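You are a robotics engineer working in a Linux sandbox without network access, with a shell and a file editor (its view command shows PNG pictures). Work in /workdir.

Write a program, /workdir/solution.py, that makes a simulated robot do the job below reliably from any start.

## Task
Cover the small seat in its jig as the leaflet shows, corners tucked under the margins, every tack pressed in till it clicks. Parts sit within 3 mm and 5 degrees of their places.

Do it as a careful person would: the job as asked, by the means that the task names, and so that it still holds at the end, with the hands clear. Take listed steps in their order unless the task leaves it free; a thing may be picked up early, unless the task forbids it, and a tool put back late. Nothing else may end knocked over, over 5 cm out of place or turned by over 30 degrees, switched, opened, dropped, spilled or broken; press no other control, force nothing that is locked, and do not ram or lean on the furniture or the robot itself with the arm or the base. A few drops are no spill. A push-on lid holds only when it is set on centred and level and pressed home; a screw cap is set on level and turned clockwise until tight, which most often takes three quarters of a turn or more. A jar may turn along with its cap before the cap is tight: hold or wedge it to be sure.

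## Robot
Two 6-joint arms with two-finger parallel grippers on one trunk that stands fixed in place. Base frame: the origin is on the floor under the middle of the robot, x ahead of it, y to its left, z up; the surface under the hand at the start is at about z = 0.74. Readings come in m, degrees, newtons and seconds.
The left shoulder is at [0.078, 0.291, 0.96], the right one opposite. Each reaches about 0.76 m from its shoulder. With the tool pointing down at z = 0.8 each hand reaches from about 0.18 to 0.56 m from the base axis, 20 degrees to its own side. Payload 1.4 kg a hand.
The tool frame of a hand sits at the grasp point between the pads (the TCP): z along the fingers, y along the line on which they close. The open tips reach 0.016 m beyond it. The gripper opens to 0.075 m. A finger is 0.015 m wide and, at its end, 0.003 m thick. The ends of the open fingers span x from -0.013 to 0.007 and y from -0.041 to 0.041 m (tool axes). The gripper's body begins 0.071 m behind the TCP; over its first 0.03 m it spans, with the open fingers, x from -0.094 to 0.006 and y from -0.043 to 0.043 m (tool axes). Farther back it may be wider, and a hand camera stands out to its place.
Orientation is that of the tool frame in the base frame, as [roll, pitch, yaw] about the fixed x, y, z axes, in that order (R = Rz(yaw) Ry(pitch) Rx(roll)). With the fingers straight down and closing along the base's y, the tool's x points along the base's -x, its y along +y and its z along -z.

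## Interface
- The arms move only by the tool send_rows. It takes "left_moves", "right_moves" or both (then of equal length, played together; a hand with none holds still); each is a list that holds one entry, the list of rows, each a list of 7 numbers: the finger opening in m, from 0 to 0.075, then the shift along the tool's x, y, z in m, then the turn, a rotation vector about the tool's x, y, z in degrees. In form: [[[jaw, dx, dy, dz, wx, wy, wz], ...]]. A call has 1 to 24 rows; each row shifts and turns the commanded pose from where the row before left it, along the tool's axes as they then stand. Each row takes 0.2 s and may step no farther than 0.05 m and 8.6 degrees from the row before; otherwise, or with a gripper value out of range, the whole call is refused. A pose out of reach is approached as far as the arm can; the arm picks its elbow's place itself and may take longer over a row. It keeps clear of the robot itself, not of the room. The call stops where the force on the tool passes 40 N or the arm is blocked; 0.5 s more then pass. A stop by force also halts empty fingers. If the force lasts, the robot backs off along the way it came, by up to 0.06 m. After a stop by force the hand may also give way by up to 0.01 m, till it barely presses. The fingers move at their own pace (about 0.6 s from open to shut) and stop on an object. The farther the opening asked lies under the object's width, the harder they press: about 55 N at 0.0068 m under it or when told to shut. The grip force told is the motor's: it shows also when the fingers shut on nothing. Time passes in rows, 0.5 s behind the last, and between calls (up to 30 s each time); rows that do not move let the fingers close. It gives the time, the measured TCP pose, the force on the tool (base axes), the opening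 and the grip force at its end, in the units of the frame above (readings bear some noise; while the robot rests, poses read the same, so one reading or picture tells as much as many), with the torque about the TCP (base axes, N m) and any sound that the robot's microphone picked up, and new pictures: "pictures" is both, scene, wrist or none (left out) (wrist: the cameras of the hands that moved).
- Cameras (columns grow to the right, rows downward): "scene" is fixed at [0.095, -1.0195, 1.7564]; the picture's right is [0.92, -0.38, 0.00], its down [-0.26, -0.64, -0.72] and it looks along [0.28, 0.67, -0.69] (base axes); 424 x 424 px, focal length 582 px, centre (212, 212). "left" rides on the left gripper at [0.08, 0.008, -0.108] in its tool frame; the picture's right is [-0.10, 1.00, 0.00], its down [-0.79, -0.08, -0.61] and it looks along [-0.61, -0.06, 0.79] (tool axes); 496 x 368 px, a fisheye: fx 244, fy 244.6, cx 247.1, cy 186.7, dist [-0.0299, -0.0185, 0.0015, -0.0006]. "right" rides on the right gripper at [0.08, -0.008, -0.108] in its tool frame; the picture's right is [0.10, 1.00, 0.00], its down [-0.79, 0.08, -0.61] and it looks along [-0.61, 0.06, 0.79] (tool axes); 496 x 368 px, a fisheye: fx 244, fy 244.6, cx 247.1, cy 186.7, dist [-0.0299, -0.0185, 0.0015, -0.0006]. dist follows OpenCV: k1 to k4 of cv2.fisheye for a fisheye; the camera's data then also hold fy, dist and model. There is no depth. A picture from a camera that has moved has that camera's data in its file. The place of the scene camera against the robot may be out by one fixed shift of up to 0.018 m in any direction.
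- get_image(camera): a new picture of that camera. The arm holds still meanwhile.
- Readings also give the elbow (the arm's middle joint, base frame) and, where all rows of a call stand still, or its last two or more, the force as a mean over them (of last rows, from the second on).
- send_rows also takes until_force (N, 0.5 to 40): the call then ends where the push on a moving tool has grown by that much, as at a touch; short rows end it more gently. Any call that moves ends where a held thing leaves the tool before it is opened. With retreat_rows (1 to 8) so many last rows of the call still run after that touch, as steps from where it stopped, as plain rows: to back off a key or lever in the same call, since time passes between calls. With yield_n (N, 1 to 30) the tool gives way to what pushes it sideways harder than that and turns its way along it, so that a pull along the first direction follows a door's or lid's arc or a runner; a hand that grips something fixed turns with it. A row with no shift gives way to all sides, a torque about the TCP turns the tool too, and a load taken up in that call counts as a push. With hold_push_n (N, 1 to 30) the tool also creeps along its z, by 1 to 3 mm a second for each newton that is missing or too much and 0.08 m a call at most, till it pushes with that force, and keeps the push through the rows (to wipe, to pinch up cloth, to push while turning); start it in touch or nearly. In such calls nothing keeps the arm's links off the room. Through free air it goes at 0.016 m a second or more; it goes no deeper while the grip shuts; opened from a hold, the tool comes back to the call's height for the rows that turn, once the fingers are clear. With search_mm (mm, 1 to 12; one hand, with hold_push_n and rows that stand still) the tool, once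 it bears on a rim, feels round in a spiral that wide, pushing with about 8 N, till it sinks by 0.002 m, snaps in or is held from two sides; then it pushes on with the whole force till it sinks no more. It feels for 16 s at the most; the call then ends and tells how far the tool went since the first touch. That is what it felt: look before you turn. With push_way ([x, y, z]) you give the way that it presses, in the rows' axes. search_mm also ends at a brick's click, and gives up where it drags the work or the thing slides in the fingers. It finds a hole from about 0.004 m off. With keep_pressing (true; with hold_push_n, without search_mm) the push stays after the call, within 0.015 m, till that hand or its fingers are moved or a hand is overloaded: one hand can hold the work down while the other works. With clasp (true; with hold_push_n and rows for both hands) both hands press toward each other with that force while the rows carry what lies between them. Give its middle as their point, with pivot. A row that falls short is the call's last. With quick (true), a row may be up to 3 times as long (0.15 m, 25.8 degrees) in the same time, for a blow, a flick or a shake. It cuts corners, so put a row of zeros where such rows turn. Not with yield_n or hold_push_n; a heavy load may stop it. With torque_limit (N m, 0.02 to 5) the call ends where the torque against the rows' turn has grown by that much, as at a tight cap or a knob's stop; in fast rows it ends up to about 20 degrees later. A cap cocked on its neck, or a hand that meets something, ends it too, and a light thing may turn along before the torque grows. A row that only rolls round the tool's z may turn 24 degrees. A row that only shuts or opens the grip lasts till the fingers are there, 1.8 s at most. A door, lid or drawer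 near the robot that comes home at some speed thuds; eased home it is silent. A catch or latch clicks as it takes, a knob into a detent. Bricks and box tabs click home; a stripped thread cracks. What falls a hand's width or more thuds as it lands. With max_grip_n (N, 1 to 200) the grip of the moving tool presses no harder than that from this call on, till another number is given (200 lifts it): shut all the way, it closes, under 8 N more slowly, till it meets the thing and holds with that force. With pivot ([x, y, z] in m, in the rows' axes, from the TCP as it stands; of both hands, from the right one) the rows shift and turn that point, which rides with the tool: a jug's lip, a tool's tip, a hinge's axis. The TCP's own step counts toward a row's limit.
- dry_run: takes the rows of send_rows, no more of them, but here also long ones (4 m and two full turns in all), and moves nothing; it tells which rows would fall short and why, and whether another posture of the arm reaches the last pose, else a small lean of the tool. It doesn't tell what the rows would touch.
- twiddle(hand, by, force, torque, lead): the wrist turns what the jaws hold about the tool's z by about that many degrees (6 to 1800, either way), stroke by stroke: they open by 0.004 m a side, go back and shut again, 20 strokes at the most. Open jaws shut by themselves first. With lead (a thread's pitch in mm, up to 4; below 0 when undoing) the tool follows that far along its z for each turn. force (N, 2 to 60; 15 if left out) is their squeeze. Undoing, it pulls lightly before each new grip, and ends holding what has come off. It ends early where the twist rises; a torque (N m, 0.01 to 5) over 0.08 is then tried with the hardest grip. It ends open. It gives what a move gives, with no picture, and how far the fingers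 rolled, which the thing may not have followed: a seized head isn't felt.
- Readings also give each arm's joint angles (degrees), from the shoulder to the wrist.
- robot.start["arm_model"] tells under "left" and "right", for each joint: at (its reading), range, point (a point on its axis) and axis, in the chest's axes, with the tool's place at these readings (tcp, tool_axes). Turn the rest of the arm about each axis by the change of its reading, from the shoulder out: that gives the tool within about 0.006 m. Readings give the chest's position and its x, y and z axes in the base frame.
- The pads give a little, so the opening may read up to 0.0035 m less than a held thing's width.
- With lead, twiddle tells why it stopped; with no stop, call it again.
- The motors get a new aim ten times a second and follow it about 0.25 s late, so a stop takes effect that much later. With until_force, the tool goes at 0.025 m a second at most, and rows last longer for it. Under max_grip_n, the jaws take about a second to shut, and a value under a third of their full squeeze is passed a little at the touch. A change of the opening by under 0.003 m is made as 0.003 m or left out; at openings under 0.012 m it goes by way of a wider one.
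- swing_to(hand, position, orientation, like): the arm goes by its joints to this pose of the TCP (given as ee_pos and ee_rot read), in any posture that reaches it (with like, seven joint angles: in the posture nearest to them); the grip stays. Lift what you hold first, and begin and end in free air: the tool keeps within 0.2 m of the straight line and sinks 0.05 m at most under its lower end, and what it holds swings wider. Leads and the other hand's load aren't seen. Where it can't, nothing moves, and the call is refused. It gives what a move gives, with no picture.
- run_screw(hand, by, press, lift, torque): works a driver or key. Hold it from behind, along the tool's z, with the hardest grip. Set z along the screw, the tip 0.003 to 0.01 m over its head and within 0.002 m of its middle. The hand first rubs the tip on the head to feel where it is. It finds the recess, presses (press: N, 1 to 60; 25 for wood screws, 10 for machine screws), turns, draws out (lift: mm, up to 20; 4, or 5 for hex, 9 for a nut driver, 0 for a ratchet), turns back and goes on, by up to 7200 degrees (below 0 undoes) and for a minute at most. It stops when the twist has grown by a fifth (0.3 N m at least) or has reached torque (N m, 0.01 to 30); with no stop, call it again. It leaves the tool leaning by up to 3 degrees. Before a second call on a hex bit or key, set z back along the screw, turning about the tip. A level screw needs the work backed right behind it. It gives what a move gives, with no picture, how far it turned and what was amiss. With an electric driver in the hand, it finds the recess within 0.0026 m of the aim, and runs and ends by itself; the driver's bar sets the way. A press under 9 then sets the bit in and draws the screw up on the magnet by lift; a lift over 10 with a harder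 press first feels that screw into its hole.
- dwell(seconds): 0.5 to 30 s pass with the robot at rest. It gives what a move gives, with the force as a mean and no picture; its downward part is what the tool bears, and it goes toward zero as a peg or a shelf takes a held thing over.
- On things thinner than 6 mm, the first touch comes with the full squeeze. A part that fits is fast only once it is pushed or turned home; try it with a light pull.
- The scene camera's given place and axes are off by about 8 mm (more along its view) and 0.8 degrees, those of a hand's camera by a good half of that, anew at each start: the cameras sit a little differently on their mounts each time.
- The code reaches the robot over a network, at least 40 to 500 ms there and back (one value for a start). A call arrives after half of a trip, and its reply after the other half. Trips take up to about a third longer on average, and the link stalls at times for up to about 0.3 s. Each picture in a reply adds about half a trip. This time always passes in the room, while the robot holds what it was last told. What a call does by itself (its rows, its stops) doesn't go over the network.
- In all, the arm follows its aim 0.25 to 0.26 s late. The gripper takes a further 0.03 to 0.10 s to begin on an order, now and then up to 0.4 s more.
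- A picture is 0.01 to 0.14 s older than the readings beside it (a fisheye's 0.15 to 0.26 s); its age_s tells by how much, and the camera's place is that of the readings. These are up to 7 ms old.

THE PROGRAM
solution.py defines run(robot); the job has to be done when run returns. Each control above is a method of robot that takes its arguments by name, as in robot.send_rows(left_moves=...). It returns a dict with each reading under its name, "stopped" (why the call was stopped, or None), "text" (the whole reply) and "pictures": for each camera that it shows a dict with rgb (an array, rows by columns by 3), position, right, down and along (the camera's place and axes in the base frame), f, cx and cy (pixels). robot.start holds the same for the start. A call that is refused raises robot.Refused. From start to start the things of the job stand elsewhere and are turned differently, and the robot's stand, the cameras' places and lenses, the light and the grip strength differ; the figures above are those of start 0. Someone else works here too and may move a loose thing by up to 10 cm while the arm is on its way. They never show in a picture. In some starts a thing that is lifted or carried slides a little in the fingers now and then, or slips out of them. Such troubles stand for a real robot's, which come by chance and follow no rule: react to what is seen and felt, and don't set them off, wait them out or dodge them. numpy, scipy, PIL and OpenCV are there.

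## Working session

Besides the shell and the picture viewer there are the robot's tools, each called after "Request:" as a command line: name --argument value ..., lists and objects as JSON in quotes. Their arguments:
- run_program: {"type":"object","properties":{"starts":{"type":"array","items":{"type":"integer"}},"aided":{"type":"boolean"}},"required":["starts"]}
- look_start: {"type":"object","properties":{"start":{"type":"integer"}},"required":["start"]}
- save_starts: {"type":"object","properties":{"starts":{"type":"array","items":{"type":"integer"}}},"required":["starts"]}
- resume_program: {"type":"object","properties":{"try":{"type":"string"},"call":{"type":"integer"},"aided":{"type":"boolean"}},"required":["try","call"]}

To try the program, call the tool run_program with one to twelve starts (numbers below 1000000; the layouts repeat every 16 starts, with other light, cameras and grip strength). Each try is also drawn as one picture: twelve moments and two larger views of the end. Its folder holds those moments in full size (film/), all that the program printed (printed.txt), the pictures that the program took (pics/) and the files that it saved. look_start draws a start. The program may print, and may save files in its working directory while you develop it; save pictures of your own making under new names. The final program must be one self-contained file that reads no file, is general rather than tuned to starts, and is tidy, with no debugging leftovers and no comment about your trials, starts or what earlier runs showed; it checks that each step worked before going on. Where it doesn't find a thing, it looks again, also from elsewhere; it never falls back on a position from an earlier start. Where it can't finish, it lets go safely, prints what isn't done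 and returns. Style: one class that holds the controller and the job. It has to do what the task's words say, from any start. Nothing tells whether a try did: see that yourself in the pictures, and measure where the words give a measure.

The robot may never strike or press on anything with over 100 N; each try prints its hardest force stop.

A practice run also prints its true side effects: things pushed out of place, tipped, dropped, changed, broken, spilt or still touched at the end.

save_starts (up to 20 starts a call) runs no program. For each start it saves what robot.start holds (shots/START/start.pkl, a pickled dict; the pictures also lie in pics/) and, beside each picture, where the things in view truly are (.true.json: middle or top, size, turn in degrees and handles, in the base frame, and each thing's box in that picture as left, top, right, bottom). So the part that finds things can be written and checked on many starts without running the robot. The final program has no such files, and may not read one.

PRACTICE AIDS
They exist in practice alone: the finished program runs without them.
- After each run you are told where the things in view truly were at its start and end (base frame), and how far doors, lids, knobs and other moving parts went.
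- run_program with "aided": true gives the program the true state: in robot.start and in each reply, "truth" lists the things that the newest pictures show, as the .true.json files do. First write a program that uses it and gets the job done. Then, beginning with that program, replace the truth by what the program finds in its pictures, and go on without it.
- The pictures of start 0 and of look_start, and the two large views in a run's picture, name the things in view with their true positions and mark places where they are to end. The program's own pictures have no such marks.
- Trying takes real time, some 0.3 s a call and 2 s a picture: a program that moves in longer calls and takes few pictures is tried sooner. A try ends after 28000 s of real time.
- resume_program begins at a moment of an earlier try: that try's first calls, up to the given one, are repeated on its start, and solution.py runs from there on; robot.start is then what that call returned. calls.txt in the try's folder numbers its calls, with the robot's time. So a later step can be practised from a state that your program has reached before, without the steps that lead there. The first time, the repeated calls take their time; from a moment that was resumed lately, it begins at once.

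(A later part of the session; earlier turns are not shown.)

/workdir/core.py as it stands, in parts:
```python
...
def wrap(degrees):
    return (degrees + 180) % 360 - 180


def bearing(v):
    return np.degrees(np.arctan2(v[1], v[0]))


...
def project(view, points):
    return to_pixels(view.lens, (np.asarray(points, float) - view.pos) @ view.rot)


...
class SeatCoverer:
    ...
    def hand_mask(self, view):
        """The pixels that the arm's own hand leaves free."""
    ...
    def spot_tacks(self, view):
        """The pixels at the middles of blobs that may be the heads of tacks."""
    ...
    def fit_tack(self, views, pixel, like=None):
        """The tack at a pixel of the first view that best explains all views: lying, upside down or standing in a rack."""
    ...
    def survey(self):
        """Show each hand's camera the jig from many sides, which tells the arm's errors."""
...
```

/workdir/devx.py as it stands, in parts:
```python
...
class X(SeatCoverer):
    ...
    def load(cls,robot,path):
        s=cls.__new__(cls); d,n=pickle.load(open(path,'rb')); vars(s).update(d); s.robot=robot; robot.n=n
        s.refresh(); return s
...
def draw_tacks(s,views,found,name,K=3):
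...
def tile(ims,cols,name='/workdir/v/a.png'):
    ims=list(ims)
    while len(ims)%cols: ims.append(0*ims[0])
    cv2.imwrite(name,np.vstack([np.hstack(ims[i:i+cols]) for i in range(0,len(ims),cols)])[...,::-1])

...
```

View /workdir/v/a.png

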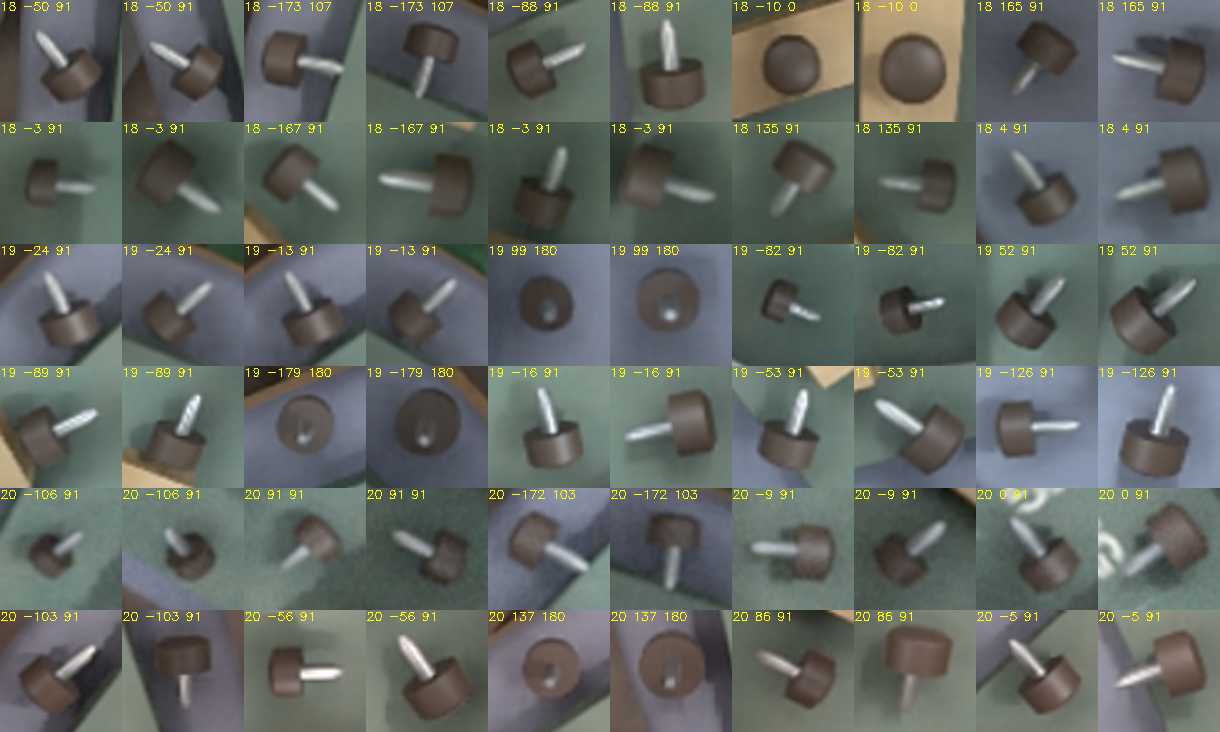

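```bash
cd /workdir && cat > t27.py <<'E'
from devx import *
import time
def loadset(n):
    D=pickle.load(open(f'runs/036_start{n}/tackviews.pkl','rb'))
    s=X.load(Bag(),f'runs/036_start{n}/survey.pkl')
    for v,_,_ in D: v.rgb=v.rgb.astype(np.float32)
    return s,D
if __name__=='__main__':
  bad=[];E=[]
  for n in (18,19,20,21,26,32):
    s,D=loadset(n); t0=time.time(); prev=None
    for k,(v,place,ts) in enumerate(D):
        if place is None: continue
        t=min(ts,key=lambda t:np.linalg.norm(t[0]-place))
        px=s.spot_tacks(v); c=project(v,t[0])
        px=[p for p in px if np.linalg.norm(p-c)<20]
        if not px: print(n,k,'not spotted',t); continue
        f=s.fit_tack([v],px[0])
        if not hasattr(f,'head'): print(n,k,'no fit'); continue
        e=(f.head+0.007*f.axis-t[0])*1000; tilt=np.degrees(np.arccos(-f.axis[2]))
        dy=wrap(bearing(f.axis)-prev) if prev is not None and k%2 else 0; prev=bearing(f.axis)
        E.append(np.r_[e,f.score,dy if abs(t[2]-90)<30 else 0])
        if np.abs(e).max()>2 or abs(tilt-t[2])>8 or f.score<0.7 or abs(E[-1][-1])>7: print(n,k,np.round(t[0]*1000),t[1:],'err',e.round(1),round(tilt),round(bearing(f.axis)),round(f.score,2),round(dy)); bad.append((v,f))
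    print(n,'time',round(time.time()-t0,1))
  E=np.array(E); print(np.median(E,0),np.percentile(np.abs(E),90,axis=0))
  draw_tacks(s,[b[0] for b in bad],[[b[1]] for b in bad],'v/a.png',K=2)
E
python3 t27.py
```

```text
18 5 [-220.  145.   -2.] (-173.0, 107) err [0.9 0.1 1.3] 110 10 1.36 -120
18 7 [-198.  243.    8.] (-88.0, 91) err [ 0.1  0.7 -0. ] 90 91 1.14 81
18 9 [-144.  260.   14.] (-10.0, 0) err [ 1.5 -0.2 -2. ] 0 0 0.73 -92
18 10 [-144.  260.   14.] (-10.0, 0) err [-0.1 -1.8 -2. ] 0 0 0.49 0
18 11 [-156.  471.   -4.] (165.0, 91) err [ 2.  -0.2  0. ] 90 -14 0.92 -14
18 time 0.6
19 5 [-225.  292.   -4.] (-13.0, 91) err [-0.6  0.1  0. ] 90 168 1.23 11
19 time 0.5
20 5 [-102.  240.    8.] (91.0, 91) err [ 0.3 -1.2 -0. ] 90 -88 0.95 -163
20 7 [-221.  264.   -2.] (-172.0, 103) err [1.4 0.9 1.1] 109 18 1.31 108
20 8 [-221.  264.   -2.] (-172.0, 103) err [ 1.3  1.2 -2. ] 90 15 1.26 0
20 9 [-111.  312.    8.] (-9.0, 91) err [-0.9 -0.1 -0. ] 90 171 1.12 156
20 11 [-185.  322.    8.] (0.0, 91) err [-0.7  0.1 -0. ] 90 180 1.22 9
20 17 [-222. -122.   -4.] (-103.0, 91) err [0.4 2.1 0. ] 90 75 1.14 -2
20 23 [-112. -400.    8.] (86.0, 91) err [-0.5 -2.  -0. ] 90 -94 0.87 1
20 time 0.5
21 3 [-143.   33.    8.] (84.0, 91) err [ 0.4 -2.9 -0. ] 90 -93 0.9 0
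21 5 [-206.   50.    8.] (24.0, 91) err [-0.7 -0.9 -0. ] 90 -154 1.0 -59
21 7 [-196.  328.    8.] (-14.0, 91) err [-1.7  0.5 -0. ] 90 168 0.89 -38
21 9 [-226.  415.   -4.] (46.0, 91) err [-0.4 -0.4  0. ] 90 -135 1.21 61
21 11 [-48. 452.  -4.] (-177.0, 91) err [2.1 0.3 0. ] 90 4 0.98 139
21 13 [-79. 456.  -4.] (-75.0, 91) err [0.2 1.5 0. ] 90 103 1.06 98
21 14 [-79. 456.  -4.] (-75.0, 91) err [-0.3  2.1  0. ] 90 103 0.98 0
21 time 0.6
26 5 [-190.  275.    8.] (80.0, 91) err [-0.7  0.4 -0. ] 90 178 1.13 -50
26 7 [-102.  322.    8.] (-4.0, 91) err [ 0.1  1.2 -0. ] 90 94 1.19 -84
26 9 [-124.  468.   -4.] (-55.0, 91) err [-0.4  0.9  0. ] 90 126 1.05 33
26 10 [-124.  468.   -4.] (-55.0, 91) err [-0.1  2.7  0. ] 90 124 0.94 0
26 12 [-161.  479.   -4.] (-63.0, 91) err [-0.5  2.5  0. ] 90 116 0.92 0
26 18 [-228. -252.   -4.] (62.0, 91) err [3.4 4.2 3. ] 180 0 0.84 0
26 19 [-228. -252.   -4.] (62.0, 91) err [-1.  -0.9  0. ] 90 -118 1.01 -118
26 time 0.7
32 5 [-141.  145.    8.] (102.0, 91) err [ 1.  -2.3 -0. ] 90 -75 0.91 -75
32 7 [-110.  313.    8.] (176.0, 91) err [ 0.9 -0.2 -0. ] 90 -1 1.04 78
32 9 [-100.  347.    8.] (49.0, 91) err [-0.3 -0.  -0. ] 90 -131 1.17 -131
32 11 [-179.  414.    8.] (-90.0, 91) err [ 0.4  1.  -0. ] 90 88 1.07 -142
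32 13 [-57. 465.  -4.] (67.0, 91) err [ 0.5 -1.   0. ] 90 -112 1.15 159
32 time 0.5
[-0.1715  0.3517 -0.      1.0983  0.    ] [ 1.4909  1.7162  0.      1.2365 78.4375]
```

```bash
cd /workdir && cat > t28.py <<'E'
from t27 import *
bad=[]
for n in (18,19,20,21,26,32):
    s,D=loadset(n); allt=[]
    for v,p,ts in D:
        for t in ts:
            if all(np.linalg.norm(t[0]-u[0])>0.008 for u in allt): allt.append(t)
    best={i:[] for i in range(len(allt))}
    for k,(v,place,ts) in enumerate(D):
        for px in s.spot_tacks(v):
            f=s.fit_tack([v],px)
            if f.score<0.4: continue
            d=[np.linalg.norm(f.head+0.007*f.axis-t[0]) for t in allt]; i=int(np.argmin(d))
            tilt=np.degrees(np.arccos(-f.axis[2])); dist=np.linalg.norm(f.head-v.pos)
            if d[i]>0.02:
                if f.score>0.55: print(n,k,'false',np.round(f.head*1000),round(tilt),round(f.score,2),round(dist,2)); bad.append((v,f))
            elif place is None: best[i].append(round(float(f.score),2))
            if d[i]<0.02 and (d[i]>0.005 or abs(tilt-allt[i][2])>25) and dist<0.24 and f.score>0.6: print(n,k,'wrong',np.round(f.head*1000),round(tilt),allt[i][2],round(f.score,2),round(dist,2),round(d[i]*1000)); bad.append((v,f))
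    print(n,len(allt),[max(b,default=0) for b in best.values()])
draw_tacks(s,[b[0] for b in bad],[[b[1]] for b in bad],'v/a.png',K=2)
E
python3 t28.py
```

```text
18 4 wrong [-227.  141.   -4.] 90 107 0.63 0.18 6
18 4 false [-136. -107.    8.] 90 1.18 0.28
18 6 false [-160.  310.   23.] 90 1.04 0.26
18 7 false [-10. 306.   8.] 90 1.09 0.29
18 8 wrong [-225.  144.   -4.] 90 107 1.1 0.21 12
18 9 false [ 45. 344.   8.] 90 1.14 0.3
18 11 false [-69. 648.  -4.] 90 1.02 0.29
18 17 false [-105. -114.   54.] 90 1.05 0.11
18 25 false [   6. -554.   -8.] 180 0.98 0.25
18 10 [1.39, 0.77, 1.34, 1.5, 0.65, 1.16, 1.13, 1.25, 1.11, 0.85]
19 2 false [-114.   38.   54.] 90 0.64 0.19
19 4 false [-162.  398.   23.] 90 1.26 0.26
19 6 false [-173.  496.   -4.] 90 1.22 0.3
19 7 false [ -4. 602.  -4.] 90 1.17 0.3
19 8 false [-226.  620.   -4.] 90 0.56 0.26
19 15 false [-111.  -25.   54.] 90 0.73 0.13
19 15 false [-49. 177.   4.] 180 0.92 0.32
19 16 wrong [-230. -273.   -4.] 90 180 0.72 0.22 6
19 19 false [  -7. -257.    8.] 90 0.84 0.29
19 23 wrong [-182. -330.    8.] 90 91 0.81 0.17 6
19 23 false [  57. -532.   -8.] 180 0.89 0.27
19 25 false [  35. -557.   -8.] 180 0.82 0.25
19 10 [1.08, 1.32, 1.26, 1.29, 0.9, 1.25, 0.77, 1.27, 1.15, 0.9]
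20 5 false [129. 253.   8.] 90 1.05 0.33
20 6 false [-38. 451.  -4.] 90 0.99 0.31
20 8 false [-129.  450.   -4.] 90 0.79 0.3
20 9 false [ 24. 163.   8.] 90 0.87 0.29
20 10 false [-78. 528.  -4.] 90 0.92 0.31
20 11 false [  7. 348.   8.] 90 0.88 0.28
20 12 wrong [-225.  263.   -4.] 90 103 0.95 0.19 11
20 12 false [-162.  142.    8.] 90 0.75 0.25
20 20 wrong [-220. -124.   -8.] 180 91 0.78 0.24 4
20 22 wrong [-223. -316.   -4.] 90 180 1.22 0.22 6
20 22 false [  41. -598.   -8.] 180 0.63 0.32
20 22 false [  47. -562.   -8.] 180 0.85 0.31
20 23 false [  59. -503.   -8.] 180 0.57 0.28
20 24 false [  37. -271.    8.] 90 0.76 0.33
20 24 false [  38. -329.    8.] 90 0.86 0.32
20 25 wrong [-224. -316.   -4.] 90 180 1.07 0.17 6
20 25 wrong [-110. -396.    4.] 180 91 0.77 0.17 5
20 10 [1.34, 1.14, 1.34, 1.01, 0.97, 1.07, 1.15, 1.17, 1.45, 1.41]
21 0 false [-46. 414.   8.] 90 0.93 0.26
21 10 wrong [-50. 452.  -4.] 90 91 0.61 0.23 6
21 12 false [213. 471.  -4.] 90 0.91 0.3
21 22 wrong [-220. -165.   -4.] 90 180 1.13 0.23 7
21 25 false [  31. -325.    8.] 90 0.83 0.23
21 10 [0.81, 1.17, 0.95, 1.15, 0.72, 1.06, 1.11, 1.13, 1.22, 1.04]
26 3 false [-215.   43.   -4.] 90 0.57 0.3
26 4 false [-31. 191.   8.] 90 1.1 0.29
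26 5 false [  4. 309.   8.] 90 1.29 0.28
26 5 false [-138.   64.    8.] 90 0.76 0.3
26 8 false [-120.  543.   -4.] 90 1.33 0.32
26 8 false [123. 356.   8.] 90 0.79 0.32
26 9 false [-10. 628.  -4.] 90 1.1 0.29
26 9 false [ 49. 362.   8.] 90 0.72 0.28
26 10 false [-221.  605.   -4.] 90 0.94 0.25
26 10 false [ 23. 588.  -4.] 90 0.59 0.26
26 11 false [-69. 645.  -4.] 90 1.21 0.28
26 11 false [ 15. 391.   8.] 90 0.67 0.28
26 12 false [-22. 612.  -4.] 90 0.59 0.27
26 17 false [-208. -304.    8.] 90 0.83 0.24
26 18 wrong [-225. -248.   -8.] 180 91 0.84 0.17 6
26 18 wrong [-226. -137.   -4.] 90 180 1.09 0.2 7
26 18 false [-179. -452.   -4.] 90 1.13 0.28
26 18 false [-100. -398.    8.] 90 1.02 0.27
26 19 false [ -41. -185.    8.] 90 0.95 0.28
26 19 false [  12. -164.    8.] 90 0.61 0.33
26 20 wrong [-187. -438.    8.] 90 91 0.6 0.19 7
26 21 false [   2. -553.   -4.] 90 0.76 0.34
26 21 false [  14. -386.    8.] 90 1.09 0.3
26 22 false [ -29. -646.   -4.] 90 1.27 0.31
26 22 false [ -22. -666.   -4.] 90 0.66 0.33
26 23 false [  75. -536.   -8.] 180 0.71 0.27
26 23 false [-215. -500.   -4.] 90 1.18 0.23
26 24 false [-165. -659.   -4.] 90 1.22 0.3
26 24 false [-155. -719.   -4.] 90 0.85 0.35
26 25 false [   0. -543.   -8.] 180 0.72 0.28
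26 10 [0.77, 0.98, 0.77, 1.39, 1.1, 1.1, 0.98, 1.16, 1.09, 1.03]
32 5 wrong [-223.   57.   -4.] 90 180 1.1 0.23 7
32 8 wrong [-179.  410.    8.] 90 91 0.82 0.22 6
32 16 false [  43. -276.    8.] 90 0.59 0.32
32 18 wrong [-223.   56.   -4.] 90 180 0.95 0.22 7
32 19 wrong [-223.   56.   -4.] 90 180 1.11 0.21 8
32 19 false [-100.  151.    8.] 90 0.94 0.26
32 20 false [-79. -71.  54.] 90 0.65 0.22
32 22 false [ -21. -332.    8.] 90 1.05 0.3
32 24 false [-106. -619.   -4.] 90 1.16 0.33
32 25 false [  21. -514.   -8.] 180 0.76 0.29
32 10 [1.02, 1.17, 1.16, 0.77, 1.31, 1.1, 1.24, 1.1, 1.24, 1.3]
```

View /workdir/v/a.png

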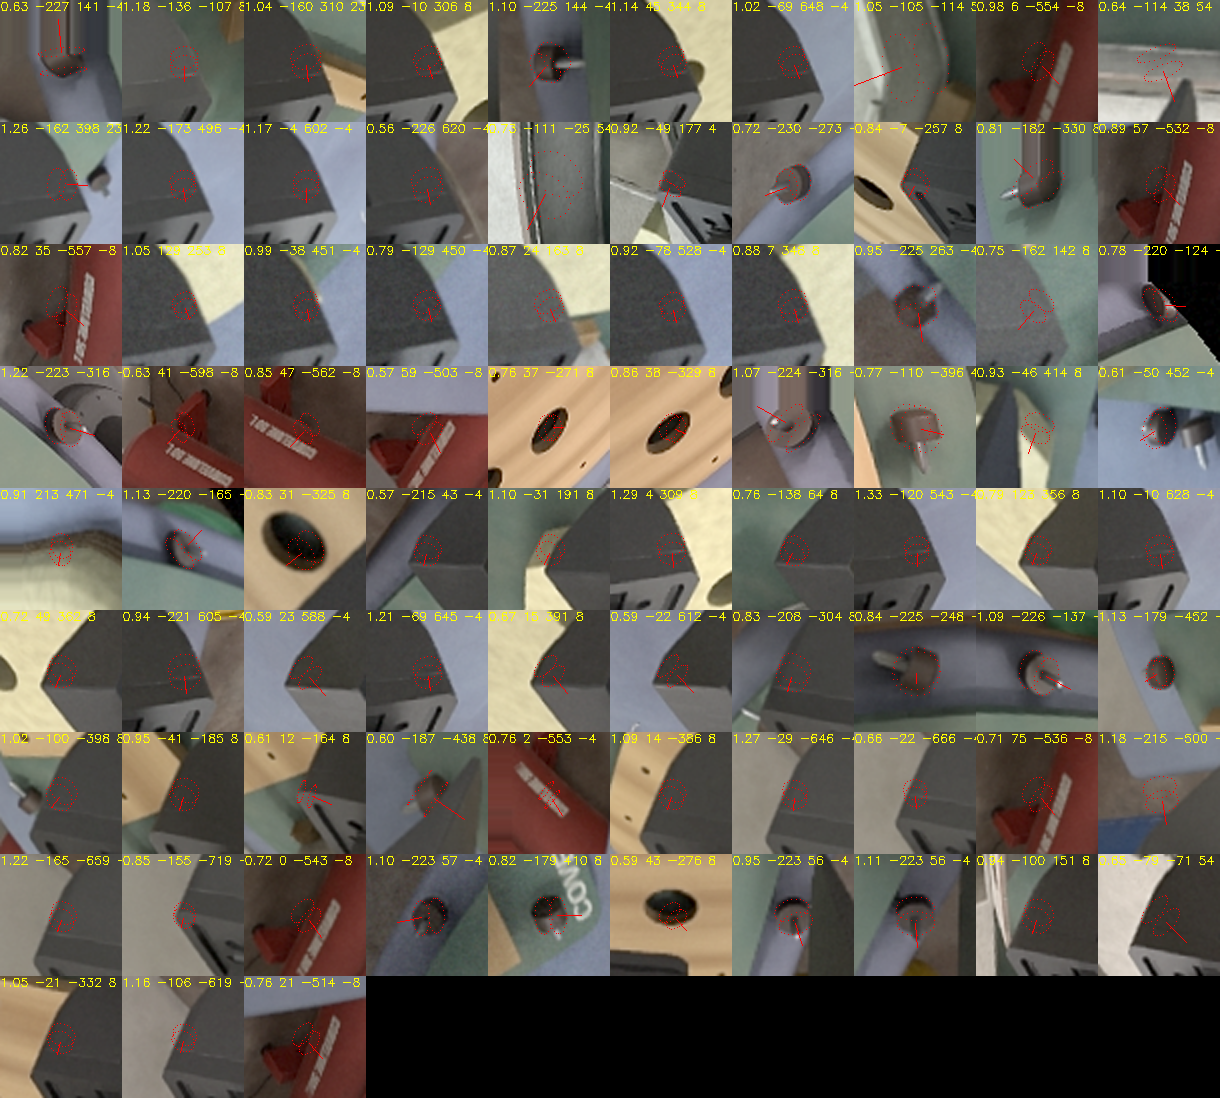

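```bash
cd /workdir && cat > t29.py <<'E'
from t27 import *
ims=[]
for n,ks in ((26,(8,22)),(19,(4,25))):
    s,D=loadset(n)
    for k in ks:
        v=D[k][0]; v.free=s.hand_mask(v); im=(255*(v.rgb/255)**0.7).astype(np.uint8).copy()
        cs,_=cv2.findContours(v.free,cv2.RETR_LIST,cv2.CHAIN_APPROX_NONE); cv2.drawContours(im,cs,-1,(255,0,0),1)
        for y in (-0.48,-0.5):
            for p in project(v,[(x,y,TABLE) for x in np.arange(-0.24,0.15,0.01)]): cv2.circle(im,tuple(int(u) for u in p),1,(0,255,255))
        ims.append(im); print(v.side,v.lens.centre,v.width)
tile(ims,2)
E
python3 t29.py
```

```text
left [247.4958 187.188 ] 0.0601
right [247.7142 187.5063] 0.0601
left [247.7346 187.0058] 0.0601
right [247.8057 187.1531] 0.0601
```

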